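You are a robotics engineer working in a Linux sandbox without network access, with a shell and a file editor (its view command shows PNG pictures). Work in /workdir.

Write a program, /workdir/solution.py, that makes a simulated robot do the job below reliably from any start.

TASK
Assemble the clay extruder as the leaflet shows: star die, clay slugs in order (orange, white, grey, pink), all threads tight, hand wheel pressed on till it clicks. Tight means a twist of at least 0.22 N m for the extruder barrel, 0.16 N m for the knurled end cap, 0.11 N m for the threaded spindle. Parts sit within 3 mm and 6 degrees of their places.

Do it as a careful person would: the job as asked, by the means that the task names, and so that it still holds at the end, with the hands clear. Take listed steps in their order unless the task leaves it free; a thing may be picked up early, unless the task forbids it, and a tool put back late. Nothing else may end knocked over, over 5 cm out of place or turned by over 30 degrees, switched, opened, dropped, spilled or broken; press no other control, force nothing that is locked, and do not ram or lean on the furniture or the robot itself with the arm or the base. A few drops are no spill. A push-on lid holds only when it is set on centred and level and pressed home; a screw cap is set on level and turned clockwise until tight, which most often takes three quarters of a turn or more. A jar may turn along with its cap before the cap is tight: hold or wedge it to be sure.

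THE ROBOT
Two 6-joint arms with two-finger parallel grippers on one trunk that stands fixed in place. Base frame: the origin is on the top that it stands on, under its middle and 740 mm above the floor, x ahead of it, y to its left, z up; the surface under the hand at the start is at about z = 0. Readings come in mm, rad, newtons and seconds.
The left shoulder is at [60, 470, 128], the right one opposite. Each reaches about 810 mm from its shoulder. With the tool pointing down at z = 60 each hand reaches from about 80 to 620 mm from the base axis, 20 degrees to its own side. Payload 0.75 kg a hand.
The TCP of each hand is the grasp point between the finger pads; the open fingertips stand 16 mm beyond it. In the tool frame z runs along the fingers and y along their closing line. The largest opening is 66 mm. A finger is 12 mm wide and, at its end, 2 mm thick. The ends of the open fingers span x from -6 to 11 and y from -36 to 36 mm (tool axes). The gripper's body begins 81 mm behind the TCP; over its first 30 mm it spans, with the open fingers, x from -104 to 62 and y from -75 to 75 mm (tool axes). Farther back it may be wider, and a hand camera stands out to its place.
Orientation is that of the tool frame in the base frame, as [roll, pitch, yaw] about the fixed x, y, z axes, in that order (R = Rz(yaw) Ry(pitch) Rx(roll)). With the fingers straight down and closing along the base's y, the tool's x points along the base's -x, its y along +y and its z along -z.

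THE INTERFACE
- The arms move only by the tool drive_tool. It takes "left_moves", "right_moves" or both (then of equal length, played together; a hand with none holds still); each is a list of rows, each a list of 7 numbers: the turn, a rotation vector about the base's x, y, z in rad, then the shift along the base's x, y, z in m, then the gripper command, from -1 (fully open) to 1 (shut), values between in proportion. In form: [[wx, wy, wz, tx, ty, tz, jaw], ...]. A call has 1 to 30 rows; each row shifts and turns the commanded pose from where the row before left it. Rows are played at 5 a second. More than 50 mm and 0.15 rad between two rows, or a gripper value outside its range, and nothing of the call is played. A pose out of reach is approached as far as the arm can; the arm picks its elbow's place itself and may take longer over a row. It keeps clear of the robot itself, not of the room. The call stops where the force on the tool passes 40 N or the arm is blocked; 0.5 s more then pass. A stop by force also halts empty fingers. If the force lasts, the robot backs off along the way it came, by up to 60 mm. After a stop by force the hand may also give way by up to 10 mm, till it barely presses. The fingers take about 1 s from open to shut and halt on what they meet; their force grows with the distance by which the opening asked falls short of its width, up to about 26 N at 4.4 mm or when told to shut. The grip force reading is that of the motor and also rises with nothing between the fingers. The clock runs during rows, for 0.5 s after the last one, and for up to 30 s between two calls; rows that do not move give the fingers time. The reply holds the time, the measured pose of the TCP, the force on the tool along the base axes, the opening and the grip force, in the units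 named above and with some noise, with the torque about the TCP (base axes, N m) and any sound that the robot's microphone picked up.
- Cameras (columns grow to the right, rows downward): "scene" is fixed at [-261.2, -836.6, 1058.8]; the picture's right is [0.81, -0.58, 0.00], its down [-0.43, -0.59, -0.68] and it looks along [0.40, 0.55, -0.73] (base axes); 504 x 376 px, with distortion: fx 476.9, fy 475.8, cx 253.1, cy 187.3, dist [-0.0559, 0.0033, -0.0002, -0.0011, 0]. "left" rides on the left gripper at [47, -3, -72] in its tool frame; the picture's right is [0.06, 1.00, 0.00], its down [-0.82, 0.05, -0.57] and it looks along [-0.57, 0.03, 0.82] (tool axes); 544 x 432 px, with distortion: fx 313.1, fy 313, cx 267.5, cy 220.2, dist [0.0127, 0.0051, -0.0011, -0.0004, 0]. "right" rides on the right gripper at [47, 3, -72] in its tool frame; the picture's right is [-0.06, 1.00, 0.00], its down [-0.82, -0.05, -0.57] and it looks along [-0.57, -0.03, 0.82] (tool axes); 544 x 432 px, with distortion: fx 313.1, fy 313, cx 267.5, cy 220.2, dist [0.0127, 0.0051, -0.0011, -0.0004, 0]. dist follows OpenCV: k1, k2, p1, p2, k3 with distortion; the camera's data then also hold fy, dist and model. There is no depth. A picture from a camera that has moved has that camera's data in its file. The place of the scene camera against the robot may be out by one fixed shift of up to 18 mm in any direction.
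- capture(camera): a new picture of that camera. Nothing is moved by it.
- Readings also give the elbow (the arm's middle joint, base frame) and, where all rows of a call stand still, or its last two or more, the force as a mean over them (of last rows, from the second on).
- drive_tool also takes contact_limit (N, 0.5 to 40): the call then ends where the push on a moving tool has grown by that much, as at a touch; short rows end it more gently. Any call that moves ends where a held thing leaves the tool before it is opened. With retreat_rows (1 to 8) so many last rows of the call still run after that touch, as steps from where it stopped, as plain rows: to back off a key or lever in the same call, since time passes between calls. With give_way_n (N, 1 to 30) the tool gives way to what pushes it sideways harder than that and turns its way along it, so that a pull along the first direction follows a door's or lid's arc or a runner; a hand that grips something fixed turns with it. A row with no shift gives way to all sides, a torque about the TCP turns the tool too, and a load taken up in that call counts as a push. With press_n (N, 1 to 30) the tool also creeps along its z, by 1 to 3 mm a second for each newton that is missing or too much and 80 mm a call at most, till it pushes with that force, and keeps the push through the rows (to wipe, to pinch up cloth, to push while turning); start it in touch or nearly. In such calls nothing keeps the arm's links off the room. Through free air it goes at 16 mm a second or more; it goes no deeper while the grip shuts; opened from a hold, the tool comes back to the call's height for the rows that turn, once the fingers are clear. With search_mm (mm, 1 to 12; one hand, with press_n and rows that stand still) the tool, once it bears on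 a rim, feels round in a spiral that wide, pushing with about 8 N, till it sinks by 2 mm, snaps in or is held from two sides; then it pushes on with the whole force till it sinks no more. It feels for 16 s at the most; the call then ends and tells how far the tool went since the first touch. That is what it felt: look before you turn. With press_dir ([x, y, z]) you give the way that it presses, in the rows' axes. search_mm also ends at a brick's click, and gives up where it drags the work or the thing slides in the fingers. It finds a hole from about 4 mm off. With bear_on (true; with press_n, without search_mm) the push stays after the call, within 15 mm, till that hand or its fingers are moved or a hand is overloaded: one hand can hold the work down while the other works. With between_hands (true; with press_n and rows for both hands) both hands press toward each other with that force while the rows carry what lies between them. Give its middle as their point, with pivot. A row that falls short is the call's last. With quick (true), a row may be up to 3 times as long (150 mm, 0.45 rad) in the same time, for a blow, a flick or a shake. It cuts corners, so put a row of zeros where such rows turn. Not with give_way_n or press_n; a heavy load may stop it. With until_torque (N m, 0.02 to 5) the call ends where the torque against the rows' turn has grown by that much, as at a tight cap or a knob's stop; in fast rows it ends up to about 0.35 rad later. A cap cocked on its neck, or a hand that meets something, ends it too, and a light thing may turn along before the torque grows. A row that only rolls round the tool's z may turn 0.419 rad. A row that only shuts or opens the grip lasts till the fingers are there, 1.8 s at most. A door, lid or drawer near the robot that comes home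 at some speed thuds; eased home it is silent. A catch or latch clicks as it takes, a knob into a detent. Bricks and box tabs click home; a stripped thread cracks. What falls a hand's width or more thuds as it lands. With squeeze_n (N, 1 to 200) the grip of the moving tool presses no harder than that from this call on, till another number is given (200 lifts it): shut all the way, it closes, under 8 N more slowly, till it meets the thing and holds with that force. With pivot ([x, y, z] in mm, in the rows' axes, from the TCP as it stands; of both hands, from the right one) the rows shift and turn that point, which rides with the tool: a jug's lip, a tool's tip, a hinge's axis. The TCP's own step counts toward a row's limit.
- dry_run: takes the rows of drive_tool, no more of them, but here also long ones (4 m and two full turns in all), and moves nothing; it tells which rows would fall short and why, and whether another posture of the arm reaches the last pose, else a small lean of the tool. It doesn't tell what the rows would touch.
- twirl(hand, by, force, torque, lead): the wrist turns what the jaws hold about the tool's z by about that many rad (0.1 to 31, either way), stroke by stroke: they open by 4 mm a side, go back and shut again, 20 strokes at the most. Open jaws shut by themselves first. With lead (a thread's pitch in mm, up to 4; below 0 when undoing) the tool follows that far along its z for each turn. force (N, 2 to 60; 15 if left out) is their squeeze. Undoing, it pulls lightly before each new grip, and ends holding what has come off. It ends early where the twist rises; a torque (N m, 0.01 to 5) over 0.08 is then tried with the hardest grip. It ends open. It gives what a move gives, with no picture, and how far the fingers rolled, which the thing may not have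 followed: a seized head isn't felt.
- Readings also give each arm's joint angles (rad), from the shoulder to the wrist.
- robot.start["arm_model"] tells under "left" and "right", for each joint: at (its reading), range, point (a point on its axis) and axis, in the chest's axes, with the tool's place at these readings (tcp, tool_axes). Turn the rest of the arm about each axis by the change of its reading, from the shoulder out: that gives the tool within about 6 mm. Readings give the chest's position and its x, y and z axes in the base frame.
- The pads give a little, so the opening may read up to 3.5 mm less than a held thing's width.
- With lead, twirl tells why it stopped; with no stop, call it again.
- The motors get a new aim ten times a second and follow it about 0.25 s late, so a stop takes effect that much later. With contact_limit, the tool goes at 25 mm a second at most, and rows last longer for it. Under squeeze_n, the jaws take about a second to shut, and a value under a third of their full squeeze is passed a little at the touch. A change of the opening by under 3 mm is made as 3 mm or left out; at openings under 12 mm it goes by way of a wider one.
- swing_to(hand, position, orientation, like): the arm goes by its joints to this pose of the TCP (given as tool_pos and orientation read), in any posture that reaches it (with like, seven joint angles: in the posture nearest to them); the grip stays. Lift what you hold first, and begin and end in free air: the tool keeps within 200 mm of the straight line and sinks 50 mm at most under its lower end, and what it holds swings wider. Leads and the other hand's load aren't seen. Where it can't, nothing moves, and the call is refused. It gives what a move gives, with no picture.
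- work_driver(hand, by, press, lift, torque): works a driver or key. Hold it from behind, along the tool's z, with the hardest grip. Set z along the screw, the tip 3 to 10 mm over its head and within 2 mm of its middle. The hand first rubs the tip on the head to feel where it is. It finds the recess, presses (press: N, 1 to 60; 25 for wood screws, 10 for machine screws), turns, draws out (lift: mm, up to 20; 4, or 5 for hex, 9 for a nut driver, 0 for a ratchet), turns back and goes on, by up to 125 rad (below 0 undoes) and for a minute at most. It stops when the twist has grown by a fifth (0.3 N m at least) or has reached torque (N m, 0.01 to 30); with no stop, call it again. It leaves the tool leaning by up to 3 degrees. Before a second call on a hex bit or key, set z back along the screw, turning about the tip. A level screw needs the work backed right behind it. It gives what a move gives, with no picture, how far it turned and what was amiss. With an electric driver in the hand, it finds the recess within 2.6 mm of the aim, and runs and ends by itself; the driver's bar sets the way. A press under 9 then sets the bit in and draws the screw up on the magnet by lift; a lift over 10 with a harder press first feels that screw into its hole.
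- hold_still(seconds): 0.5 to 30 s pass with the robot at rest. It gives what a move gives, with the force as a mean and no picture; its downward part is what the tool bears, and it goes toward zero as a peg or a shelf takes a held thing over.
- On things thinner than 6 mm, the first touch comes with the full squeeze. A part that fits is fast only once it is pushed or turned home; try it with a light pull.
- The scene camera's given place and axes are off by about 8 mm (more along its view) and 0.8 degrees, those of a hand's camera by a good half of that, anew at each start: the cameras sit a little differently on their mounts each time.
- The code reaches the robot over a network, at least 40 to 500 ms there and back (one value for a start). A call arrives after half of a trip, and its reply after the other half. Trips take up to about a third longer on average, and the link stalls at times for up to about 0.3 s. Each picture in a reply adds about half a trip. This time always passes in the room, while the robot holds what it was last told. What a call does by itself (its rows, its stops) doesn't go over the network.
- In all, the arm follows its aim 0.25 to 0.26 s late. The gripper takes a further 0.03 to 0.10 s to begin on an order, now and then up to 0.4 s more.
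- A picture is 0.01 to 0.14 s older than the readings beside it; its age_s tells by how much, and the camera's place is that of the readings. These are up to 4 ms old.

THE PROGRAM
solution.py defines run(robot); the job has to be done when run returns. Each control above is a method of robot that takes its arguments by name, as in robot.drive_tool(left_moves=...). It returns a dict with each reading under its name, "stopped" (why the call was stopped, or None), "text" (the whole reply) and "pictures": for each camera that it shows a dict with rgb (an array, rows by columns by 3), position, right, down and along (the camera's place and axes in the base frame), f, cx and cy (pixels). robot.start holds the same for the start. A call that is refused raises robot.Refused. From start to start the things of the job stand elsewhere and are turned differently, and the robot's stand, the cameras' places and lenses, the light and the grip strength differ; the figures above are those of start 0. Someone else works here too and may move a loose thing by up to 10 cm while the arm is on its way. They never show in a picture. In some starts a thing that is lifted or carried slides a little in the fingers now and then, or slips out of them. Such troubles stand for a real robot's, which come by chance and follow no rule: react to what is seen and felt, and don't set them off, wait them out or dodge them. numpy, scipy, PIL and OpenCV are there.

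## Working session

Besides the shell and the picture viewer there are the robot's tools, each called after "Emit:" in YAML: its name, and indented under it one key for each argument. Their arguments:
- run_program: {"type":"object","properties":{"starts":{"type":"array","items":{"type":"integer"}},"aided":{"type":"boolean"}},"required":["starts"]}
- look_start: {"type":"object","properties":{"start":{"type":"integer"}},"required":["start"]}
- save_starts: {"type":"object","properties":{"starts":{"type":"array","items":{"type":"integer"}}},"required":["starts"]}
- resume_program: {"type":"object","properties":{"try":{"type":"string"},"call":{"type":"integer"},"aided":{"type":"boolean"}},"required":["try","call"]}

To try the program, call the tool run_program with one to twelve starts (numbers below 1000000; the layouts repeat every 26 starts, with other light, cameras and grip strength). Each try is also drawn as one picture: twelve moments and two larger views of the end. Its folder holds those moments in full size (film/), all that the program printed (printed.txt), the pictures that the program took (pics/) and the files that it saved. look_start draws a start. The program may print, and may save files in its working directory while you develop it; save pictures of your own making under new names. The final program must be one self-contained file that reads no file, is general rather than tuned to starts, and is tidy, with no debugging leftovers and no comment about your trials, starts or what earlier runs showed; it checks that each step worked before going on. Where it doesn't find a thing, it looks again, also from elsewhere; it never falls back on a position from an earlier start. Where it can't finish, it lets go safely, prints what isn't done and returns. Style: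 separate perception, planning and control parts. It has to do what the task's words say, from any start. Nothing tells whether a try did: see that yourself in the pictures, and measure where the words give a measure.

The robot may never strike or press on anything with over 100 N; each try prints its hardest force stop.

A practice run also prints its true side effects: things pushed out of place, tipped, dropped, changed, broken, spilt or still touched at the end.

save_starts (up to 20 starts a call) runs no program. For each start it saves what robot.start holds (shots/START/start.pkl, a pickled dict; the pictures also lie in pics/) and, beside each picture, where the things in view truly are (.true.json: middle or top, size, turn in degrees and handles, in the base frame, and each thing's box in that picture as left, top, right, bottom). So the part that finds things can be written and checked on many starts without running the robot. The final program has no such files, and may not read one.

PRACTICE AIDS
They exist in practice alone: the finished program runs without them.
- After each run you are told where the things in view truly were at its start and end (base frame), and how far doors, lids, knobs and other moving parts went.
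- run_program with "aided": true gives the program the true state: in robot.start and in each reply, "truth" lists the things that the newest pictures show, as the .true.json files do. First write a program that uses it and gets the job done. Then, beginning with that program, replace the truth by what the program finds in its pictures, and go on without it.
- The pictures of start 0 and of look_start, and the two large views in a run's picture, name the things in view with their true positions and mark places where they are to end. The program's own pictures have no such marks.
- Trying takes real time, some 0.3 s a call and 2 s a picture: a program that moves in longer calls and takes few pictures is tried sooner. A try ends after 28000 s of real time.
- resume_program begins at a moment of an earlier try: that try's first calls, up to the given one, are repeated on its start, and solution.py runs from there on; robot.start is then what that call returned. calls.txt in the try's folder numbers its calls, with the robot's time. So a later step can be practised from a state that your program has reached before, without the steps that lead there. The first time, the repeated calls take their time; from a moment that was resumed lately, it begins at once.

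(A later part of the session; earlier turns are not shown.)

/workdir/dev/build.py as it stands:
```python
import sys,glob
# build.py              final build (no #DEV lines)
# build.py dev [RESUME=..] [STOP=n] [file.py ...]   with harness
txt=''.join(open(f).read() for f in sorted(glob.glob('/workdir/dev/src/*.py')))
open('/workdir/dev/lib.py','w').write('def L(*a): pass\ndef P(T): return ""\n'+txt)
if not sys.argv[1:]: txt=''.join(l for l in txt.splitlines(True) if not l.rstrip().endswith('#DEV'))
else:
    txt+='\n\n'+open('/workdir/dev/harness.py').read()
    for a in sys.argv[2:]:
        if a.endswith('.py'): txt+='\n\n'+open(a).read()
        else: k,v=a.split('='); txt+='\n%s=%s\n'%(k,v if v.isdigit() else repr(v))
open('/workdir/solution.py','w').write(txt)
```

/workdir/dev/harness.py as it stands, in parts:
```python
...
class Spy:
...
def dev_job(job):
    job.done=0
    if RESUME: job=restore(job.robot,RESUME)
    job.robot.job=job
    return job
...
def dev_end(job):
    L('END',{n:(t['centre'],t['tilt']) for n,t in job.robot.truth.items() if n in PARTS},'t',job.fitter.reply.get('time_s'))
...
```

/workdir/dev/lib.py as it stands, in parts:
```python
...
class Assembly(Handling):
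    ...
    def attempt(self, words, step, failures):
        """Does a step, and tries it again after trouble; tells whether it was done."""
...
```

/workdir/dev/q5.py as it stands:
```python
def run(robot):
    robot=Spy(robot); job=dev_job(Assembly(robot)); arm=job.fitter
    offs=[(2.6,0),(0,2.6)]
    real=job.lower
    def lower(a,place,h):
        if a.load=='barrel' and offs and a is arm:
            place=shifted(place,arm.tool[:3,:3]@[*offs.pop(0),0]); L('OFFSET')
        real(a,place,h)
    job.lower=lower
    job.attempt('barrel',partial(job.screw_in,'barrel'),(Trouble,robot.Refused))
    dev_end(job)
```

```bash
cd /workdir/dev && grep -v "settle\|fits " ../runs/054_start68/log.txt | grep -A14 OFFSET | cut -c1-260 | head -40
```

```text
OFFSET
  in hand [ 1.  -0.2 86.7] tilt 0.3 yaw 179.7 [-0.  0. -1.] 0.50 opening 33.6 at [ 292.6 -155.9   86.6] tilt 0.4 yaw 59.6 T[299, -155, 136] y-32 t179 [88, 184]
  lowered tool [ 293.1 -155.4  159.7] tilt 0.4 yaw -120.8 F [0.4, 1.3, 0.0] M [-0.05, 0.02, -0.02] op 33.6
  rests -2.5509662813686163 tool [ 292.6 -155.4  147.2] tilt 0.5 yaw -120.6 F [-0.27, 0.55, 5.06] M [-0.04, 0.01, -0.01] op 33.6
  gauge barrel [-0.05 -0.98 -0.51] was 0.0 0.66 T[299, -154, 111] y-32 t180 [63, 158]
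  stroke 4.988828887340193 False tool [ 292.9 -154.2  146.3] tilt 0.5 yaw 90.9 F [-0.1, 1.1, 1.6] M [-0.01, -0.03, 0.02] op 32.9
  gauge barrel [-0.5  -0.92 -0.35] was 0.0 0.65 T[299, -153, 111] y44 t180 [63, 158]
  stroke 4.97649771229638 False tool [ 293.  -153.9  147.9] tilt 0.0 yaw 90.9 F [-0.1, 0.3, 5.3] M [-0.06, 0.03, 0.04] op 33.8
  gauge barrel [ 0.04 -0.07 -0.19] was 0.0 0.62 T[299, -153, 111] y120 t180 [63, 158]
  stroke 4.976385633917194 False tool [ 291.9 -153.   146.7] tilt 0.3 yaw 91.2 F [2.1, 0.1, 5.1] M [0.0, -0.03, 0.05] op 32.9
TURN OVER barrel T[298, -152, 111] y-164 t179 [63, 158]
  in hand [  0.2  -0.  -10.5] tilt 0.2 yaw -90.5 [0. 0. 1.] 0.52 opening 32.7 at [ 290.2 -154.2  194.3] tilt 1.6 yaw -178.8 T[296, -154, 147] y-164 t178 [99, 196]
set down barrel as held [ 110.2 -120.    95.1] tilt 0.2 yaw -14.5 [ 110.2 -119.7   84.5] tilt 0.0 yaw -105.0
  in hand [  0.2  -0.1 -11. ] tilt 0.2 yaw -90.5 [0. 0. 1.] 0.53 opening 32.7 at [ 110.1 -117.9  131.7] tilt 1.2 yaw -14.2 T[115, -118, 85] y0 t179 [37, 133]
relay barrel tool [ 110.7 -114.9   37.4] tilt 35.1 yaw -110.4 held [ 37.4   0.  -44.1] tilt 35.0 yaw 0.0 58
--
OFFSET
  in hand [-0.1 -0.3 85.7] tilt 0.5 yaw 180.0 [ 0.01  0.   -1.  ] 0.59 opening 33.4 at [ 290.9 -153.    85.1] tilt 0.2 yaw 59.8 T[297, -152, 133] y62 t0 [85, 180]
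  lowered tool [ 290.  -152.9  159.2] tilt 0.5 yaw -120.0 F [-0.3, -0.3, 0.5] M [-0.03, 0.01, -0.04] op 33.4
  rests 5.352487907964388 tool [ 292.2 -153.5  154.1] tilt 0.2 yaw -120.3 F [0.69, 0.28, 4.32] M [0.09, 0.0, -0.01] op 33.4
  gauge barrel [0.94 0.1  5.69] was 6.5 0.62 T[299, -153, 116] y63 t0 [69, 164]
  stroke 5.005605338802145 False tool [ 290.8 -154.7  152.4] tilt 0.8 yaw 90.7 F [-0.8, -0.7, -0.1] M [0.09, 0.01, 0.06] op 32.9
  gauge barrel [0.57 0.49 4.06] was 4.1 0.63 T[299, -153, 115] y136 t0 [67, 162]
  stroke 4.975879940251777 False tool [ 291.7 -154.2  151. ] tilt 0.5 yaw 91.4 F [1.3, 0.5, 4.1] M [-0.1, 0.02, 0.13] op 33.8
  gauge barrel [0.69 0.35 2.61] was 2.5 0.61 T[299, -153, 113] y-148 t0 [66, 161]
  stroke 5.00291661065833 False tool [ 292.  -155.2  150. ] tilt 0.2 yaw 90.6 F [-1.3, -0.4, 0.6] M [0.03, 0.03, 0.08] op 32.9
  gauge barrel [0.58 0.56 0.96] was 1.0 0.66 T[299, -153, 112] y-74 t0 [64, 159]
  stroke 4.35829302708205 True tool [ 291.6 -153.6  146.4] tilt 0.6 yaw 127.0 F [0.3, 1.5, 0.5] M [0.0, 0.03, -0.07] op 33.2
  gauge barrel [ 0.43  0.29 -0.47] was 0.0 0.67 T[299, -153, 110] y58 t0 [63, 158]
  twists [-0.02 -0.01  0.03  0.09  0.1   0.21  0.25  0.28  0.39  0.39] friction 0.08 most 0.39 T[299, -153, 110] y47 t0 [63, 158]
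END {'holder': ([299.0, -153.0, 55.0], 0), 'star die': ([299.0, -152.0, 58.0], 0), 'orange slug': ([177.0, -178.0, 8.0], 0), 'grey slug': ([124.0, -27.0, 8.0], 0), 'pink slug': ([461.0, -86.0, 17.0], 0), 'piston': ([356.0, -256.0, 18.0], 0), 'barrel': ([299.0,
```

```bash
cd /workdir/dev && sed -i 's/offs=\[(2.6,0),(0,2.6)\]/offs=[(5.5,0),(0,5)]/; s/partial(job.screw_in,.barrel.)/partial(job.start_thread,"barrel")/' q5.py && python3 build.py dev RESUME=052_start68/s04 q5.py
```

```text
(no output)
```

Emit:
resume_program:
  try: "052_start68"
  call: 173
  aided: true

```text
start 68: the program ran to its end; ended at 416 s after 41 calls; force stops 0; side effects: none; picture: runs/055_start68/film.png
truly, at the start (base frame, mm): cast extruder stand middle [355.0, 166.0, 31.0], turned 174.0 degrees; six-sided die holder middle [133.0, 183.0, 18.0], turned -95.0 degrees; star die middle [241.0, 61.0, 14.0], turned -16.0 degrees; orange clay slug middle [240.0, -135.0, 17.0], turned -72.0 degrees; white clay slug middle [320.0, -321.0, 17.0], turned -126.0 degrees; grey clay slug middle [124.0, -27.0, 8.0], turned 121.0 degrees; pink clay slug middle [461.0, -84.0, 17.0], turned 35.0 degrees; extruder piston middle [356.0, -254.0, 18.0], turned -155.0 degrees; extruder barrel middle [470.0, 142.0, 26.0], turned 137.0 degrees; knurled end cap middle [362.0, -169.0, 21.0], turned 50.0 degrees; threaded spindle middle [487.0, -358.0, 20.0], turned -47.0 degrees; hand wheel middle [360.0, 332.0, 19.0], turned -52.0 degrees; spindle block middle [441.0, -270.0, 32.0], turned -90.0 degrees; extruder ware board middle [371.0, 0.0, 5.0], turned -90.0 degrees; square die middle [291.0, 325.0, 14.0], turned -90.0 degrees; clay extruder leaflet middle [644.0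, 0.0, 133.0], turned -90.0 degrees
truly, at the end (base frame, mm): cast extruder stand middle [299.0, -153.0, 31.0], turned -178.0 degrees; six-sided die holder middle [299.0, -153.0, 55.0], turned -118.0 degrees; star die middle [299.0, -153.0, 59.0], turned -30.0 degrees; orange clay slug middle [177.0, -178.0, 8.0], turned -58.0 degrees; grey clay slug middle [124.0, -27.0, 8.0], turned 121.0 degrees; pink clay slug middle [461.0, -86.0, 17.0], turned 35.0 degrees; extruder piston middle [356.0, -256.0, 18.0], turned -155.0 degrees; extruder barrel middle [376.0, -87.0, 38.0], turned -176.0 degrees; threaded spindle middle [488.0, -360.0, 20.0], turned -33.0 degrees; hand wheel middle [360.0, 330.0, 19.0], turned -52.0 degrees; spindle block middle [441.0, -272.0, 32.0], turned -90.0 degrees; extruder ware board middle [371.0, -2.0, 5.0], turned -90.0 degrees; square die middle [291.0, 323.0, 14.0], turned -90.0 degrees; clay extruder leaflet middle [644.0, 0.0, 133.0], turned -90.0 degrees; terracotta pinch bowl middle [666.0, 503.0, 26.0], turned -90.0 degrees
```

```bash
cd /workdir/dev && grep -v "settle\|fits " ../runs/055_start68/log.txt | awk '/OFFSET/,0' | cut -c1-220 | head -30
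```

```text
OFFSET
  in hand [ 0.2 -0.1 85.5] tilt 0.1 yaw -179.9 [ 0.  0. -1.] 0.56 opening 33.6 at [ 291.7 -157.9   85.1] tilt 0.4 yaw 60.1 T[298, -157, 135] y-30 t179 [87, 182]
  lowered tool [ 290.2 -158.5  159.1] tilt 0.3 yaw -120.3 F [0.0, -0.6, 1.1] M [-0.03, -0.04, -0.04] op 33.6
  rests 6.627832946902942 tool [ 290.5 -158.4  155.1] tilt 0.3 yaw -120.2 F [0.51, 1.41, 4.35] M [0.09, -0.04, -0.01] op 33.6
  TRUTH MOVED barrel [296.0, -158.0, 119.0] 179 -> [373.0, -88.0, 41.0] 90 calls 213 214
  #214 HEARD thud
END {'holder': ([299.0, -153.0, 55.0], 0), 'star die': ([299.0, -153.0, 59.0], 0), 'orange slug': ([177.0, -178.0, 8.0], 0), 'white slug': ([320.0, -323.0, 17.0], 0), 'grey slug': ([124.0, -27.0, 8.0], 0), 'pink slug': (
```

```bash
cd /workdir/dev && cat > q5.py <<'EOF'
def run(robot):
    robot=Spy(robot); job=dev_job(Assembly(robot)); arm=job.fitter
    offs=[10,10,10,10]
    real=job.height_over_seat
    job.height_over_seat=lambda n: real(n)+(offs.pop() if offs else 0)
    job.attempt('barrel',partial(job.start_thread,'barrel'),(Trouble,robot.Refused))
    dev_end(job)
EOF
python3 build.py dev RESUME=052_start68/s04 q5.py
```

```text
(no output)
```

Emit:
resume_program:
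  try: "052_start68"
  call: 173
  aided: true

```text
start 68: the program ran to its end; ended at 448 s after 59 calls; force stops 0; side effects: none; picture: runs/056_start68/film.png
truly, at the start (base frame, mm): cast extruder stand middle [355.0, 166.0, 31.0], turned 174.0 degrees; six-sided die holder middle [133.0, 183.0, 18.0], turned -95.0 degrees; star die middle [241.0, 61.0, 14.0], turned -16.0 degrees; orange clay slug middle [240.0, -135.0, 17.0], turned -72.0 degrees; white clay slug middle [320.0, -321.0, 17.0], turned -126.0 degrees; grey clay slug middle [124.0, -27.0, 8.0], turned 121.0 degrees; pink clay slug middle [461.0, -84.0, 17.0], turned 35.0 degrees; extruder piston middle [356.0, -254.0, 18.0], turned -155.0 degrees; extruder barrel middle [470.0, 142.0, 26.0], turned 137.0 degrees; knurled end cap middle [362.0, -169.0, 21.0], turned 50.0 degrees; threaded spindle middle [487.0, -358.0, 20.0], turned -47.0 degrees; hand wheel middle [360.0, 332.0, 19.0], turned -52.0 degrees; spindle block middle [441.0, -270.0, 32.0], turned -90.0 degrees; extruder ware board middle [371.0, 0.0, 5.0], turned -90.0 degrees; square die middle [291.0, 325.0, 14.0], turned -90.0 degrees; clay extruder leaflet middle [644.0, 0.0, 133.0], turned -90.0 degrees
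truly, at the end (base frame, mm): cast extruder stand middle [299.0, -153.0, 31.0], turned -178.0 degrees; six-sided die holder middle [299.0, -153.0, 55.0], turned -118.0 degrees; orange clay slug middle [177.0, -178.0, 8.0], turned -58.0 degrees; grey clay slug middle [124.0, -27.0, 8.0], turned 121.0 degrees; pink clay slug middle [461.0, -86.0, 17.0], turned 35.0 degrees; extruder piston middle [356.0, -256.0, 18.0], turned -155.0 degrees; extruder barrel middle [299.0, -153.0, 111.0], turned -35.0 degrees; threaded spindle middle [488.0, -360.0, 20.0], turned -33.0 degrees; hand wheel middle [360.0, 330.0, 19.0], turned -52.0 degrees; extruder ware board middle [371.0, -2.0, 5.0], turned -90.0 degrees; spindle block middle [441.0, -272.0, 32.0], turned -90.0 degrees; square die middle [291.0, 323.0, 14.0], turned -90.0 degrees; clay extruder leaflet middle [644.0, 0.0, 133.0], turned -90.0 degrees; terracotta pinch bowl middle [666.0, 503.0, 26.0], turned -90.0 degrees
```

```bash
cd /workdir/dev && grep -v "settle\|fits " ../runs/056_start68/log.txt | awk '/aim holder/,0' | cut -c1-200 | head -30
```

```text
  aim holder [ 292.8 -154.    36.2] tilt 0.0 yaw 2.7 moved [-0.46  0.22 -0.76] 0.75 T[299, -153, 55] y-118 t0 [37, 72]
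  in hand [ 2.   0.2 86.8] tilt 0.2 yaw -179.5 [ 0. -0. -1.] 0.61 opening 33.4 at [ 293.9 -152.6   86.6] tilt 0.6 yaw 60.2 T[300, -152, 135] y-33 t179 [87, 182]
  lowered tool [ 294.  -152.6  160.1] tilt 0.2 yaw -119.5 F [-0.3, 0.8, 1.5] M [0.0, 0.04, 0.03] op 33.4
  rests 9.691918769267104 tool [ 294.2 -152.6  149.5] tilt 0.4 yaw -119.7 F [-0.75, 0.53, 4.92] M [0.14, 0.04, 0.02] op 33.4
  in hand [ 0.6  0.3 86.7] tilt 1.1 yaw -179.5 [ 0.02 -0.   -1.  ] 0.61 opening 33.4 at [ 258.8 -126.3  101.6] tilt 1.6 yaw 60.0 T[264, -126, 149] y-34 t178 [101, 197]
  aim holder [ 292.7 -154.3   36.3] tilt 0.0 yaw 2.7 moved [-0.09 -0.35 -0.72] 0.76 T[299, -153, 55] y-118 t0 [37, 72]
  in hand [ 0.5  0.3 86.7] tilt 1.2 yaw -179.5 [ 0.02 -0.   -1.  ] 0.61 opening 33.4 at [ 291.4 -152.2   83.9] tilt 0.5 yaw 60.4 T[298, -151, 132] y-34 t179 [84, 179]
  lowered tool [ 293.7 -152.6  159.7] tilt 1.1 yaw -119.4 F [-0.4, 0.5, 1.1] M [-0.01, 0.04, 0.04] op 33.4
  rests 9.579141484217544 tool [ 294.1 -152.6  149.3] tilt 0.9 yaw -119.4 F [0.1, 0.42, 5.01] M [0.0, 0.1, 0.04] op 33.4
  in hand [-0.7  0.3 86.7] tilt 2.0 yaw -179.5 [ 0.03 -0.   -1.  ] 0.63 opening 33.4 at [ 258.  -125.6  102.3] tilt 1.7 yaw 60.0 T[263, -126, 150] y-35 t178 [102, 198]
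  aim holder [ 292.7 -154.2   36.2] tilt 0.0 yaw 2.7 moved [-0.05  0.15 -0.8 ] 0.77 T[299, -153, 55] y-118 t0 [37, 72]
  in hand [-0.8  0.2 86.6] tilt 2.1 yaw -179.5 [ 0.04 -0.   -1.  ] 0.57 opening 33.4 at [ 293.5 -153.3   82.8] tilt 0.1 yaw 59.7 T[300, -152, 131] y-35 t180 [83, 178]
  lowered tool [ 293.6 -152.4  159.6] tilt 2.2 yaw -119.5 F [-0.4, 0.1, 0.0] M [0.0, 0.05, 0.03] op 33.4
  rests -0.43343936289508633 tool [ 293.7 -152.8  149.1] tilt 2.2 yaw -119.5 F [-0.33, 0.52, 5.47] M [0.0, 0.05, 0.04] op 33.4
END {'holder': ([299.0, -153.0, 55.0], 0), 'star die': ([300.0, -153.0, 59.0], 0), 'orange slug': ([177.0, -178.0, 8.0], 0), 'white slug': ([320.0, -323.0, 17.0], 0), 'grey slug': ([124.0, -27.0, 8.0]
```

```bash
cd /workdir/dev && python3 build.py dev
```

```text
(no output)
```

Emit:
run_program:
  starts: [73,74,75,76,77,78,79,80,81,82,83,84]

```text
start 73: the program ran to its end; ended at 1200 s after 585 calls; force stops 0; side effects: none; picture: runs/057_start73/film.png
truly, at the start (base frame, mm): cast extruder stand middle [360.0, 19.0, 31.0], turned -7.0 degrees; six-sided die holder middle [289.0, 169.0, 27.0], turned -92.0 degrees; star die middle [195.0, -56.0, 13.0], turned 126.0 degrees; white clay slug middle [233.0, -396.0, 17.0], turned -151.0 degrees; pink clay slug middle [509.0, -30.0, 17.0], turned 14.0 degrees; extruder piston middle [330.0, -293.0, 18.0], turned 10.0 degrees; extruder barrel middle [499.0, 109.0, 26.0], turned -130.0 degrees; knurled end cap middle [419.0, -140.0, 21.0], turned 29.0 degrees; threaded spindle middle [521.0, -260.0, 16.0], turned 17.0 degrees; hand wheel middle [389.0, 346.0, 19.0], turned 156.0 degrees; extruder ware board middle [364.0, 7.0, 5.0], turned -92.0 degrees; spindle block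 middle [427.0, -265.0, 32.0], turned -92.0 degrees; square die middle [293.0, 334.0, 14.0], turned -92.0 degrees; clay extruder leaflet middle [644.0, 0.0, 133.0], turned -90.0 degrees
truly, at the end (base frame, mm): cast extruder stand middle [277.0, -154.0, 31.0], turned 13.0 degrees; six-sided die holder middle [277.0, -154.0, 55.0], turned -108.0 degrees; extruder barrel middle [277.0, -154.0, 110.0], turned -21.0 degrees; knurled end cap middle [277.0, -154.0, 159.0], turned 39.0 degrees; threaded spindle middle [277.0, -154.0, 200.0], turned 35.0 degrees; hand wheel middle [277.0, -154.0, 252.0], turned 84.0 degrees; square die middle [292.0, 333.0, 14.0], turned -92.0 degrees; spindle block middle [425.0, -267.0, 32.0], turned -91.0 degrees; terracotta pinch bowl middle [666.0, 503.0, 26.0], turned -90.0 degrees; sealed red paint pot middle [666.0, -427.0, 31.0], turned -78.0 degrees
The extruder is assembled.

start 74: the program ran to its end; ended at 1583 s after 652 calls; force stops 0; side effects: none; picture: runs/057_start74/film.png
truly, at the start (base frame, mm): cast extruder stand middle [370.0, -120.0, 31.0], turned 92.0 degrees; six-sided die holder middle [291.0, 160.0, 27.0], turned -90.0 degrees; star die middle [140.0, 30.0, 5.0], turned 63.0 degrees; orange clay slug middle [83.0, -269.0, 8.0], turned -38.0 degrees; white clay slug middle [255.0, -133.0, 17.0], turned 176.0 degrees; grey clay slug middle [314.0, -382.0, 17.0], turned 11.0 degrees; pink clay slug middle [504.0, 80.0, 17.0], turned -121.0 degrees; extruder piston middle [328.0, -262.0, 18.0], turned 163.0 degrees; extruder barrel middle [390.0, 151.0, 26.0], turned -100.0 degrees; knurled end cap middle [478.0, -76.0, 21.0], turned 96.0 degrees; threaded spindle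 middle [387.0, -372.0, 20.0], turned 15.0 degrees; hand wheel middle [421.0, 319.0, 19.0], turned 134.0 degrees; extruder ware board middle [371.0, 0.0, 5.0], turned -90.0 degrees; spindle block middle [441.0, -270.0, 32.0], turned -90.0 degrees; clay extruder leaflet middle [644.0, 0.0, 133.0], turned -90.0 degrees; square die middle [291.0, 325.0, 14.0], turned -90.0 degrees
truly, at the end (base frame, mm): cast extruder stand middle [293.0, -144.0, 31.0], turned 75.0 degrees; six-sided die holder middle [293.0, -144.0, 55.0], turned -107.0 degrees; extruder barrel middle [293.0, -144.0, 110.0], turned 145.0 degrees; knurled end cap middle [293.0, -144.0, 159.0], turned 104.0 degrees; threaded spindle middle [293.0, -144.0, 200.0], turned -28.0 degrees; hand wheel middle [293.0, -144.0, 252.0], turned 61.0 degrees; square die middle [290.0, 325.0, 14.0], turned -90.0 degrees; spindle block middle [437.0, -272.0, 32.0], turned -90.0 degrees; sealed red paint pot middle [666.0, -427.0, 31.0], turned -78.0 degrees; terracotta pinch bowl middle [666.0, 503.0, 26.0], turned -90.0 degrees
The extruder is assembled.

start 75: the program ran to its end; ended at 1408 s after 696 calls; force stops 0; side effects: none; picture: runs/057_start75/film.png
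truly, at the start (base frame, mm): cast extruder stand middle [350.0, -10.0, 31.0], turned -91.0 degrees; six-sided die holder middle [124.0, 71.0, 18.0], turned 46.0 degrees; star die middle [256.0, 155.0, 14.0], turned -93.0 degrees; orange clay slug middle [268.0, -416.0, 17.0], turned 91.0 degrees; white clay slug middle [210.0, -401.0, 17.0], turned -112.0 degrees; grey clay slug middle [250.0, -67.0, 17.0], turned -128.0 degrees; pink clay slug middle [372.0, -159.0, 17.0], turned -95.0 degrees; extruder piston middle [328.0, -321.0, 18.0], turned 80.0 degrees; extruder barrel middle [473.0, -28.0, 26.0], turned -87.0 degrees; knurled end cap middle [361.0, 134.0, 21.0], turned 31.0 degrees; threaded spindle middle [510.0, -276.0, 20.0], turned -121.0 degrees; hand wheel middle [464.0, 222.0, 19.0], turned 164.0 degrees; extruder ware board middle [370.0, -10.0, 5.0], turned -91.0 degrees; spindle block middle [436.0, -281.0, 32.0], turned -91.0 degrees; clay extruder leaflet middle [644.0, 0.0, 133.0], turned -90.0 degrees; square die middle [294.0, 316.0, 14.0], turned -91.0 degrees
truly, at the end (base frame, mm): cast extruder stand middle [355.0, -148.0, 31.0], turned -91.0 degrees; six-sided die holder middle [355.0, -148.0, 55.0], turned 87.0 degrees; extruder barrel middle [355.0, -148.0, 110.0], turned -107.0 degrees; knurled end cap middle [355.0, -148.0, 159.0], turned -34.0 degrees; threaded spindle middle [355.0, -148.0, 200.0], turned -46.0 degrees; hand wheel middle [355.0, -148.0, 252.0], turned 90.0 degrees; square die middle [294.0, 315.0, 14.0], turned -91.0 degrees; spindle block middle [435.0, -282.0, 32.0], turned -91.0 degrees; sealed red paint pot middle [666.0, -427.0, 31.0], turned -78.0 degrees
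The extruder is assembled.

start 76: the program ran to its end; ended at 1642 s after 714 calls; force stops 0; side effects: none; picture: runs/057_start76/film.png
truly, at the start (base frame, mm): cast extruder stand middle [346.0, -17.0, 31.0], turned -89.0 degrees; six-sided die holder middle [284.0, 142.0, 27.0], turned -89.0 degrees; star die middle [210.0, 92.0, 14.0], turned -101.0 degrees; orange clay slug middle [207.0, -19.0, 17.0], turned -107.0 degrees; white clay slug middle [206.0, -152.0, 17.0], turned 82.0 degrees; grey clay slug middle [247.0, -104.0, 17.0], turned -80.0 degrees; pink clay slug middle [457.0, -111.0, 17.0], turned -149.0 degrees; extruder piston middle [337.0, -301.0, 18.0], turned -147.0 degrees; extruder barrel middle [482.0, 132.0, 26.0], turned -90.0 degrees; knurled end cap middle [473.0, 48.0, 21.0], turned -139.0 degrees; threaded spindle middle [384.0, -410.0, 20.0], turned -18.0 degrees; hand wheel middle [520.0, 270.0, 19.0], turned 46.0 degrees; extruder ware board middle [366.0, -17.0, 5.0], turned -89.0 degrees; spindle block middle [440.0, -285.0, 32.0], turned -89.0 degrees; square die middle [281.0, 307.0, 14.0], turned -89.0 degrees; clay extruder leaflet middle [644.0, 0.0, 133.0], turned -90.0 degrees
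truly, at the end (base frame, mm): cast extruder stand middle [356.0, -161.0, 31.0], turned -90.0 degrees; six-sided die holder middle [356.0, -161.0, 55.0], turned -152.0 degrees; extruder barrel middle [356.0, -161.0, 110.0], turned -22.0 degrees; knurled end cap middle [356.0, -161.0, 159.0], turned 155.0 degrees; threaded spindle middle [356.0, -161.0, 200.0], turned -22.0 degrees; hand wheel middle [356.0, -161.0, 252.0], turned -41.0 degrees; square die middle [281.0, 306.0, 14.0], turned -89.0 degrees; spindle block middle [435.0, -290.0, 32.0], turned -90.0 degrees; terracotta pinch bowl middle [666.0, 503.0, 26.0], turned -90.0 degrees
Trouble with 'screw the spindle tight': the spindle does not go into the block
The extruder is assembled.

start 77: the program ran to its end; ended at 1142 s after 578 calls; force stops 0; side effects: none; picture: runs/057_start77/film.png
truly, at the start (base frame, mm): cast extruder stand middle [367.0, 21.0, 31.0], turned -89.0 degrees; six-sided die holder middle [291.0, 160.0, 27.0], turned -90.0 degrees; star die middle [227.0, 321.0, 14.0], turned -117.0 degrees; orange clay slug middle [218.0, 50.0, 17.0], turned 172.0 degrees; grey clay slug middle [319.0, -307.0, 17.0], turned -109.0 degrees; pink clay slug middle [481.0, 24.0, 17.0], turned 140.0 degrees; extruder piston middle [361.0, -223.0, 18.0], turned 8.0 degrees; extruder barrel middle [460.0, 143.0, 26.0], turned 155.0 degrees; knurled end cap middle [350.0, -125.0, 21.0], turned 80.0 degrees; threaded spindle middle [435.0, -369.0, 20.0], turned 68.0 degrees; hand wheel middle [502.0, 226.0, 19.0], turned -177.0 degrees; extruder ware board middle [371.0, 0.0, 5.0], turned -90.0 degrees; spindle block middle [441.0, -270.0, 32.0], turned -90.0 degrees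; square die middle [291.0, 325.0, 14.0], turned -90.0 degrees; clay extruder leaflet middle [644.0, 0.0, 133.0], turned -90.0 degrees
truly, at the end (base frame, mm): cast extruder stand middle [276.0, -126.0, 31.0], turned -88.0 degrees; six-sided die holder middle [276.0, -126.0, 55.0], turned -149.0 degrees; extruder barrel middle [276.0, -126.0, 110.0], turned -141.0 degrees; knurled end cap middle [276.0, -126.0, 159.0], turned 100.0 degrees; threaded spindle middle [276.0, -126.0, 200.0], turned -4.0 degrees; hand wheel middle [276.0, -126.0, 252.0], turned 101.0 degrees; square die middle [290.0, 323.0, 14.0], turned -90.0 degrees; spindle block middle [439.0, -273.0, 32.0], turned -90.0 degrees; sealed red paint pot middle [666.0, -427.0, 31.0], turned -78.0 degrees; terracotta pinch bowl middle [666.0, 503.0, 26.0], turned -90.0 degrees
The extruder is assembled.

start 78: the program ran to its end; ended at 1129 s after 528 calls; force stops 0; side effects: none; picture: runs/057_start78/film.png
truly, at the start (base frame, mm): cast extruder stand middle [300.0, -147.0, 31.0], turned -98.0 degrees; six-sided die holder middle [240.0, 126.0, 27.0], turned -90.0 degrees; star die middle [141.0, 134.0, 9.0], turned 88.0 degrees; orange clay slug middle [144.0, -110.0, 13.0], turned -38.0 degrees; white clay slug middle [195.0, -402.0, 17.0], turned 18.0 degrees; grey clay slug middle [99.0, -22.0, 8.0], turned -73.0 degrees; pink clay slug middle [458.0, -50.0, 17.0], turned -152.0 degrees; extruder piston middle [281.0, -403.0, 18.0], turned 66.0 degrees; extruder barrel middle [342.0, 75.0, 26.0], turned 73.0 degrees; knurled end cap middle [437.0, -115.0, 21.0], turned -55.0 degrees; threaded spindle middle [397.0, -413.0, 20.0], turned -68.0 degrees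; hand wheel middle [395.0, 279.0, 19.0], turned -14.0 degrees; extruder ware board middle [320.0, -34.0, 5.0], turned -90.0 degrees; spindle block middle [389.0, -305.0, 32.0], turned -90.0 degrees; clay extruder leaflet middle [594.0, -50.0, 133.0], turned -90.0 degrees; square die middle [240.0, 291.0, 14.0], turned -90.0 degrees
truly, at the end (base frame, mm): cast extruder stand middle [300.0, -148.0, 31.0], turned -98.0 degrees; six-sided die holder middle [300.0, -148.0, 55.0], turned -100.0 degrees; extruder barrel middle [300.0, -148.0, 110.0], turned -34.0 degrees; knurled end cap middle [300.0, -148.0, 159.0], turned -46.0 degrees; threaded spindle middle [300.0, -148.0, 200.0], turned -23.0 degrees; hand wheel middle [300.0, -148.0, 252.0], turned -74.0 degrees; spindle block middle [387.0, -307.0, 32.0], turned -90.0 degrees; square die middle [240.0, 291.0, 14.0], turned -90.0 degrees; sealed red paint pot middle [616.0, -477.0, 31.0], turned -78.0 degrees; terracotta pinch bowl middle [616.0, 453.0, 26.0], turned -90.0 degrees; sealed green paint pot middle [641.0, -397.0, 31.0], turned -78.0 degrees
The extruder is assembled.

start 79: the program ran to its end; ended at 1599 s after 713 calls; force stops 0; side effects: gun barrel on the floor; picture: runs/057_start79/film.png
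truly, at the start (base frame, mm): cast extruder stand middle [351.0, 0.0, 31.0], turned -90.0 degrees; six-sided die holder middle [291.0, 160.0, 27.0], turned -90.0 degrees; star die middle [219.0, 27.0, 14.0], turned 110.0 degrees; orange clay slug middle [113.0, 28.0, 8.0], turned -164.0 degrees; white clay slug middle [138.0, -38.0, 8.0], turned -15.0 degrees; grey clay slug middle [305.0, -112.0, 17.0], turned 60.0 degrees; pink clay slug middle [489.0, -102.0, 17.0], turned 38.0 degrees; extruder piston middle [328.0, -202.0, 18.0], turned -93.0 degrees; extruder barrel middle [385.0, 112.0, 26.0], turned -105.0 degrees; knurled end cap middle [365.0, -135.0, 21.0], turned -177.0 degrees; threaded spindle middle [374.0, -239.0, 20.0], turned -100.0 degrees; hand wheel middle [378.0, 294.0, 19.0], turned 16.0 degrees; extruder ware board middle [371.0, 0.0, 5.0], turned -90.0 degrees; spindle block middle [441.0, -270.0, 32.0], turned -90.0 degrees; square die middle [291.0, 325.0, 14.0], turned -90.0 degrees; clay extruder leaflet middle [644.0, 0.0, 133.0], turned -90.0 degrees
truly, at the end (base frame, mm): cast extruder stand middle [283.0, -101.0, 31.0], turned -89.0 degrees; six-sided die holder middle [283.0, -102.0, 55.0], turned -89.0 degrees; star die middle [282.0, -102.0, 59.0], turned -55.0 degrees; orange clay slug middle [113.0, 28.0, 8.0], turned -164.0 degrees; white clay slug middle [138.0, -38.0, 8.0], turned -15.0 degrees; grey clay slug middle [336.0, -342.0, 17.0], turned 92.0 degrees; pink clay slug middle [488.0, -103.0, 17.0], turned 38.0 degrees; extruder piston middle [330.0, -208.0, 18.0], turned -78.0 degrees; knurled end cap middle [295.0, -280.0, 21.0], turned -157.0 degrees; threaded spindle middle [373.0, -241.0, 20.0], turned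 -96.0 degrees; hand wheel middle [377.0, 293.0, 19.0], turned 16.0 degrees; square die middle [290.0, 324.0, 14.0], turned -90.0 degrees; spindle block middle [441.0, -271.0, 32.0], turned -90.0 degrees; terracotta pinch bowl middle [666.0, 503.0, 26.0], turned -90.0 degrees
Trouble with 'bring the stand within reach': the cap slipped out of the right hand
Trouble with 'bring the stand within reach': the grey slug slipped out of the right hand
Trouble with 'screw the barrel tight': the barrel slipped out of the right hand
Trouble with 'screw the barrel tight': the barrel slipped out of the right hand
Trouble with 'screw the barrel tight': the barrel is not on the holder
Trouble with 'screw the barrel tight': the barrel is not on the holder
Trouble with 'screw the barrel tight': the barrel is not on the holder
Not done: screw the barrel tight; put the orange slug in; put the white slug in; put the grey slug in; put the pink slug in; put the piston in; screw the cap tight; screw the spindle tight; press the hand wheel on

start 80: the program did not end by itself; ended at 51 s after 34 calls; force stops 0; side effects: none; picture: runs/057_start80/film.png
truly, at the start (base frame, mm): cast extruder stand middle [442.0, -42.0, 31.0], turned 91.0 degrees; six-sided die holder middle [291.0, 160.0, 27.0], turned -90.0 degrees; star die middle [307.0, -50.0, 14.0], turned -29.0 degrees; orange clay slug middle [128.0, 4.0, 8.0], turned 129.0 degrees; white clay slug middle [242.0, -374.0, 17.0], turned 95.0 degrees; grey clay slug middle [124.0, -255.0, 8.0], turned -117.0 degrees; pink clay slug middle [373.0, -193.0, 17.0], turned 6.0 degrees; extruder piston middle [341.0, -240.0, 18.0], turned -90.0 degrees; extruder barrel middle [385.0, 195.0, 26.0], turned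 -31.0 degrees; knurled end cap middle [474.0, -170.0, 21.0], turned -115.0 degrees; threaded spindle middle [386.0, -322.0, 20.0], turned 82.0 degrees; hand wheel middle [371.0, 277.0, 19.0], turned -156.0 degrees; spindle block middle [441.0, -270.0, 32.0], turned -90.0 degrees; extruder ware board middle [371.0, 0.0, 5.0], turned -90.0 degrees; clay extruder leaflet middle [644.0, 0.0, 133.0], turned -90.0 degrees; square die middle [291.0, 325.0, 14.0], turned -90.0 degrees
truly, at the end (base frame, mm): cast extruder stand middle [442.0, -42.0, 31.0], turned 91.0 degrees; six-sided die holder middle [291.0, 160.0, 27.0], turned -90.0 degrees; star die middle [307.0, -50.0, 14.0], turned -29.0 degrees; orange clay slug middle [128.0, 4.0, 8.0], turned 129.0 degrees; white clay slug middle [242.0, -374.0, 17.0], turned 95.0 degrees; pink clay slug middle [373.0, -193.0, 17.0], turned 6.0 degrees; extruder piston middle [341.0, -240.0, 18.0], turned -90.0 degrees; extruder barrel middle [385.0, 195.0, 26.0], turned -31.0 degrees; knurled end cap middle [474.0, -170.0, 21.0], turned -115.0 degrees; threaded spindle middle [386.0, -322.0, 20.0], turned 82.0 degrees; hand wheel middle [371.0, 277.0, 19.0], turned -156.0 degrees; square die middle [291.0, 325.0, 14.0], turned -90.0 degrees; extruder ware board middle [371.0, 0.0, 5.0], turned -90.0 degrees; spindle block middle [441.0, -270.0, 32.0], turned -90.0 degrees; sealed red paint pot middle [666.0, -427.0, 31.0], turned -78.0 degrees

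start 81: the program ran to its end; ended at 1525 s after 742 calls; force stops 0; side effects: none; picture: runs/057_start81/film.png
truly, at the start (base frame, mm): cast extruder stand middle [351.0, 0.0, 31.0], turned -90.0 degrees; six-sided die holder middle [291.0, 160.0, 27.0], turned -90.0 degrees; star die middle [235.0, 294.0, 14.0], turned 85.0 degrees; orange clay slug middle [297.0, -108.0, 17.0], turned -175.0 degrees; white clay slug middle [221.0, -77.0, 17.0], turned 49.0 degrees; grey clay slug middle [208.0, -262.0, 17.0], turned -169.0 degrees; pink clay slug middle [371.0, -130.0, 17.0], turned 77.0 degrees; extruder piston middle [327.0, -287.0, 18.0], turned 103.0 degrees; extruder barrel middle [439.0, 105.0, 26.0], turned 8.0 degrees; knurled end cap middle [452.0, 5.0, 21.0], turned 93.0 degrees; threaded spindle middle [379.0, -306.0, 20.0], turned -92.0 degrees; hand wheel middle [448.0, 221.0, 19.0], turned -113.0 degrees; extruder ware board middle [371.0, 0.0, 5.0], turned -90.0 degrees; spindle block middle [441.0, -270.0, 32.0], turned -90.0 degrees; square die middle [291.0, 325.0, 14.0], turned -90.0 degrees; clay extruder leaflet middle [644.0, 0.0, 133.0], turned -90.0 degrees
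truly, at the end (base frame, mm): cast extruder stand middle [319.0, -167.0, 31.0], turned -93.0 degrees; six-sided die holder middle [319.0, -167.0, 55.0], turned -155.0 degrees; extruder barrel middle [319.0, -167.0, 110.0], turned -11.0 degrees; knurled end cap middle [319.0, -167.0, 159.0], turned 88.0 degrees; threaded spindle middle [319.0, -167.0, 200.0], turned -25.0 degrees; hand wheel middle [319.0, -167.0, 252.0], turned 175.0 degrees; square die middle [291.0, 324.0, 14.0], turned -90.0 degrees; spindle block middle [438.0, -272.0, 32.0], turned -91.0 degrees; sealed red paint pot middle [666.0, -427.0, 31.0], turned -78.0 degrees; terracotta pinch bowl middle [666.0, 503.0, 26.0], turned -90.0 degrees
Trouble with 'screw the cap tight': something holds the left hand 4 mm off its place
The extruder is assembled.

start 82: the program ran to its end; ended at 1691 s after 694 calls; force stops 0; side effects: none; picture: runs/057_start82/film.png
truly, at the start (base frame, mm): cast extruder stand middle [292.0, -84.0, 31.0], turned -69.0 degrees; six-sided die holder middle [83.0, -43.0, 18.0], turned -9.0 degrees; star die middle [165.0, 240.0, 14.0], turned -169.0 degrees; orange clay slug middle [174.0, -126.0, 17.0], turned 126.0 degrees; white clay slug middle [259.0, -235.0, 17.0], turned -175.0 degrees; grey clay slug middle [240.0, -412.0, 17.0], turned -76.0 degrees; pink clay slug middle [447.0, -128.0, 17.0], turned 2.0 degrees; extruder piston middle [291.0, -290.0, 18.0], turned -90.0 degrees; extruder barrel middle [398.0, 95.0, 26.0], turned -70.0 degrees; knurled end cap middle [418.0, -68.0, 21.0], turned -24.0 degrees; threaded spindle middle [310.0, -429.0, 20.0], turned -93.0 degrees; hand wheel middle [344.0, 270.0, 19.0], turned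 144.0 degrees; spindle block middle [391.0, -320.0, 32.0], turned -90.0 degrees; extruder ware board middle [321.0, -50.0, 5.0], turned -90.0 degrees; square die middle [241.0, 275.0, 14.0], turned -90.0 degrees; clay extruder leaflet middle [594.0, -50.0, 133.0], turned -90.0 degrees
truly, at the end (base frame, mm): cast extruder stand middle [272.0, -116.0, 31.0], turned -68.0 degrees; six-sided die holder middle [272.0, -116.0, 55.0], turned -69.0 degrees; extruder barrel middle [272.0, -116.0, 110.0], turned -55.0 degrees; knurled end cap middle [272.0, -116.0, 159.0], turned -14.0 degrees; threaded spindle middle [272.0, -116.0, 200.0], turned 122.0 degrees; hand wheel middle [272.0, -116.0, 252.0], turned 84.0 degrees; spindle block middle [388.0, -323.0, 32.0], turned -90.0 degrees; square die middle [241.0, 274.0, 14.0], turned -90.0 degrees; terracotta pinch bowl middle [616.0, 453.0, 26.0], turned -90.0 degrees; sealed red paint pot middle [616.0, -477.0, 31.0], turned -78.0 degrees; sealed green paint pot middle [641.0, -397.0, 31.0], turned -78.0 degrees
Trouble with 'seat the die holder': something holds the left hand 6 mm off its place
The extruder is assembled.

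start 83: the program ran to its end; ended at 1470 s after 659 calls; force stops 0; side effects: none; picture: runs/057_start83/film.png
truly, at the start (base frame, mm): cast extruder stand middle [351.0, -50.0, 31.0], turned -90.0 degrees; six-sided die holder middle [291.0, 110.0, 27.0], turned -90.0 degrees; star die middle [233.0, 102.0, 14.0], turned 100.0 degrees; orange clay slug middle [159.0, -120.0, 8.0], turned 34.0 degrees; white clay slug middle [233.0, -178.0, 17.0], turned 13.0 degrees; grey clay slug middle [261.0, -247.0, 17.0], turned -54.0 degrees; pink clay slug middle [476.0, -40.0, 17.0], turned -57.0 degrees; extruder piston middle [336.0, -250.0, 18.0], turned 142.0 degrees; extruder barrel middle [440.0, 57.0, 26.0], turned -155.0 degrees; knurled end cap middle [406.0, -167.0, 21.0], turned -47.0 degrees; threaded spindle middle [528.0, -297.0, 14.0], turned 40.0 degrees; hand wheel middle [484.0, 231.0, 19.0], turned -153.0 degrees; spindle block middle [441.0, -320.0, 32.0], turned -90.0 degrees; extruder ware board middle [371.0, -50.0, 5.0], turned -90.0 degrees; square die middle [291.0, 275.0, 14.0], turned -90.0 degrees; clay extruder leaflet middle [644.0, -50.0, 133.0], turned -90.0 degrees
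truly, at the end (base frame, mm): cast extruder stand middle [334.0, -151.0, 31.0], turned -90.0 degrees; six-sided die holder middle [171.0, -38.0, 18.0], turned -119.0 degrees; star die middle [171.0, -38.0, 22.0], turned 100.0 degrees; orange clay slug middle [159.0, -120.0, 8.0], turned 34.0 degrees; white clay slug middle [233.0, -179.0, 17.0], turned 13.0 degrees; grey clay slug middle [261.0, -248.0, 17.0], turned -54.0 degrees; pink clay slug middle [476.0, -41.0, 17.0], turned -57.0 degrees; extruder piston middle [336.0, -251.0, 18.0], turned 142.0 degrees; extruder barrel middle [171.0, -38.0, 80.0], turned -60.0 degrees; knurled end cap middle [327.0, -340.0, 21.0], turned -64.0 degrees; threaded spindle middle [527.0, -297.0, 14.0], turned 43.0 degrees; hand wheel middle [484.0, 230.0, 19.0], turned -153.0 degrees; spindle block middle [441.0, -321.0, 32.0], turned -90.0 degrees; square die middle [291.0, 274.0, 14.0], turned -90.0 degrees; sealed red paint pot middle [666.0, -477.0, 31.0], turned -78.0 degrees; terracotta pinch bowl middle [666.0, 453.0, 26.0], turned -90.0 degrees
Trouble with 'screw the barrel tight': the holder is not where it was
Trouble with 'screw the barrel tight': the barrel is not on the holder
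Trouble with 'screw the barrel tight': the barrel is not on the holder
Trouble with 'screw the barrel tight': the barrel is not on the holder
Trouble with 'screw the barrel tight': the barrel is not on the holder
Not done: screw the barrel tight; put the orange slug in; put the white slug in; put the grey slug in; put the pink slug in; put the piston in; screw the cap tight; screw the spindle tight; press the hand wheel on

start 84: the program ran to its end; ended at 1097 s after 552 calls; force stops 0; side effects: none; picture: runs/057_start84/film.png
truly, at the start (base frame, mm): cast extruder stand middle [384.0, -4.0, 31.0], turned -11.0 degrees; six-sided die holder middle [291.0, 160.0, 27.0], turned -90.0 degrees; star die middle [245.0, 311.0, 14.0], turned 179.0 degrees; orange clay slug middle [325.0, -363.0, 17.0], turned 116.0 degrees; white clay slug middle [244.0, -221.0, 17.0], turned -128.0 degrees; grey clay slug middle [148.0, -31.0, 8.0], turned 121.0 degrees; pink clay slug middle [501.0, -91.0, 17.0], turned -34.0 degrees; extruder piston middle [329.0, -212.0, 18.0], turned -15.0 degrees; extruder barrel middle [505.0, 43.0, 26.0], turned -32.0 degrees; knurled end cap middle [409.0, -164.0, 21.0], turned -15.0 degrees; threaded spindle middle [440.0, -376.0, 20.0], turned -26.0 degrees; hand wheel middle [365.0, 282.0, 19.0], turned 21.0 degrees; spindle block middle [441.0, -270.0, 32.0], turned -90.0 degrees; extruder ware board middle [371.0, 0.0, 5.0], turned -90.0 degrees; clay extruder leaflet middle [644.0, 0.0, 133.0], turned -90.0 degrees; sealed green paint pot middle [691.0, -347.0, 31.0], turned -78.0 degrees
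truly, at the end (base frame, mm): cast extruder stand middle [279.0, -116.0, 31.0], turned -12.0 degrees; six-sided die holder middle [279.0, -116.0, 55.0], turned -133.0 degrees; extruder barrel middle [279.0, -116.0, 110.0], turned -78.0 degrees; knurled end cap middle [279.0, -116.0, 159.0], turned 6.0 degrees; hand wheel middle [279.0, -116.0, 252.0], turned -38.0 degrees; square die middle [290.0, 324.0, 14.0], turned -90.0 degrees; spindle block middle [439.0, -272.0, 32.0], turned -90.0 degrees; terracotta pinch bowl middle [666.0, 503.0, 26.0], turned -90.0 degrees; sealed red paint pot middle [666.0, -427.0, 31.0], turned -78.0 degrees
The extruder is assembled.
```

```bash
cd /workdir/dev && python3 sm.py 057 | cut -c1-200
```

```text
057_start73 done 13 t 1195.1 relay 8 setdown 8 push 1 flip 0 surv 0 near 1 tw 0.39 0.40 0.29 tube 2/.96 -2/.83 -3/.82 -2/.81 0/.81 0/.77 wheel 
057_start74 done 13 t 1577.1 relay 9 setdown 9 push 1 flip 1 surv 0 near 2 tw 0.37 0.41 0.23 tube 2/.94 -4/.83 -3/.82 -2/.78 -2/.78 -1/.72 wheel 
057_start75 done 13 t 1403.5 relay 11 setdown 12 push 1 flip 1 surv 0 near 3 tw 0.42 0.37 0.25 tube 2/.92 -1/.85 -1/.79 -1/.78 2/.80 -2/.77 wheel 
      #326 HEARD thud
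      SLID white slug
      SLID white slug
057_start76 done 13 t 1636.2 relay 8 setdown 11 push 1 flip 1 surv 0 near 3 tw 0.39 0.49 0.29 tube 0/.96 -3/.89 -2/.84 -3/.79 -2/.79 -2/.77 wheel 
      SLID white slug
      SLID white slug
      TROUBLE screw the spindle tight the spindle does not go into the block
057_start77 done 13 t 1137.2 relay 8 setdown 8 push 1 flip 0 surv 0 near 2 tw 0.37 0.39 0.26 tube 1/.94 -4/.84 -2/.80 -1/.80 0/.78 -2/.77 wheel 
057_start78 done 13 t 1123.5 relay 8 setdown 8 push 0 flip 0 surv 0 near 0 tw 0.43 0.43 0.27 tube 2/.94 -2/.85 0/.78 0/.79 0/.78 0/.72 wheel 
      #208 HEARD thud
057_start79 done 4 t 559.3 relay 8 setdown 7 push 1 flip 1 surv 6 near 1 tw  tube 2/.96 wheel 
      TROUBLE bring the stand within reach the cap slipped out of the right hand
      TROUBLE bring the stand within reach the grey slug slipped out of the right hand
      TROUBLE screw the barrel tight the barrel slipped out of the right hand
      TROUBLE screw the barrel tight the barrel slipped out of the right hand
      #363 HEARD thud
      TROUBLE screw the barrel tight the barrel is not on the holder
      TROUBLE screw the barrel tight the barrel is not on the holder
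      TROUBLE screw the barrel tight the barrel is not on the holder
   => Not done: screw the barrel tight; put the orange slug in; put the white slug in; put the grey slug in; put the
057_start80 done 0 t  relay 0 setdown 0 push 0 flip 0 surv 0 near 0 tw  tube  wheel 
057_start81 done 13 t 1520.1 relay 12 setdown 12 push 1 flip 1 surv 0 near 2 tw 0.40 0.38 0.25 tube 0/.90 -4/.86 -2/.87 -2/.83 -2/.81 -3/.70 wheel 
      TROUBLE screw the cap tight something holds the left hand 4 mm off its place
057_start82 done 13 t 1684.9 relay 8 setdown 8 push 1 flip 1 surv 0 near 1 tw 0.41 0.38 0.30 tube 1/.93 -4/.86 -1/.87 -1/.84 -1/.79 -3/.70 wheel 
      TROUBLE seat the die holder something holds the left hand 6 mm off its place
      #371 HEARD thud
057_start83 done 4 t 309.0 relay 5 setdown 5 push 1 flip 0 surv 8 near 2 tw  tube 3/.95 wheel 
      TROUBLE screw the barrel tight the holder is not where it was
      TROUBLE screw the barrel tight the barrel is not on the holder
      TROUBLE screw the barrel tight the barrel is not on the holder
      TROUBLE screw the barrel tight the barrel is not on the holder
      TROUBLE screw the barrel tight the barrel is not on the holder
   => Not done: screw the barrel tight; put the orange slug in; put the white slug in; put the grey slug in; put the
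057_start84 done 13 t 1091.8 relay 6 setdown 6 push 1 flip 0 surv 0 near 1 tw 0.30 0.37 0.22 tube 2/.95 -4/.82 0/.82 -1/.80 0/.81 -1/.77 wheel 
      #235 HEARD thud
```

```bash
cd /workdir/runs && cat 057_start80/printed.txt | tail -20; cat 057_start80/log.txt | cut -c1-400; tail -3 057_start80/calls.txt; ls 057_start80
```

```text
32 47.6 s capture
33 51.1 s drive_tool
34 51.2 s capture
calls.txt
film
film.png
log.txt
pics
printed.txt
raw.txt
solution.py
w001_survey.pkl
```

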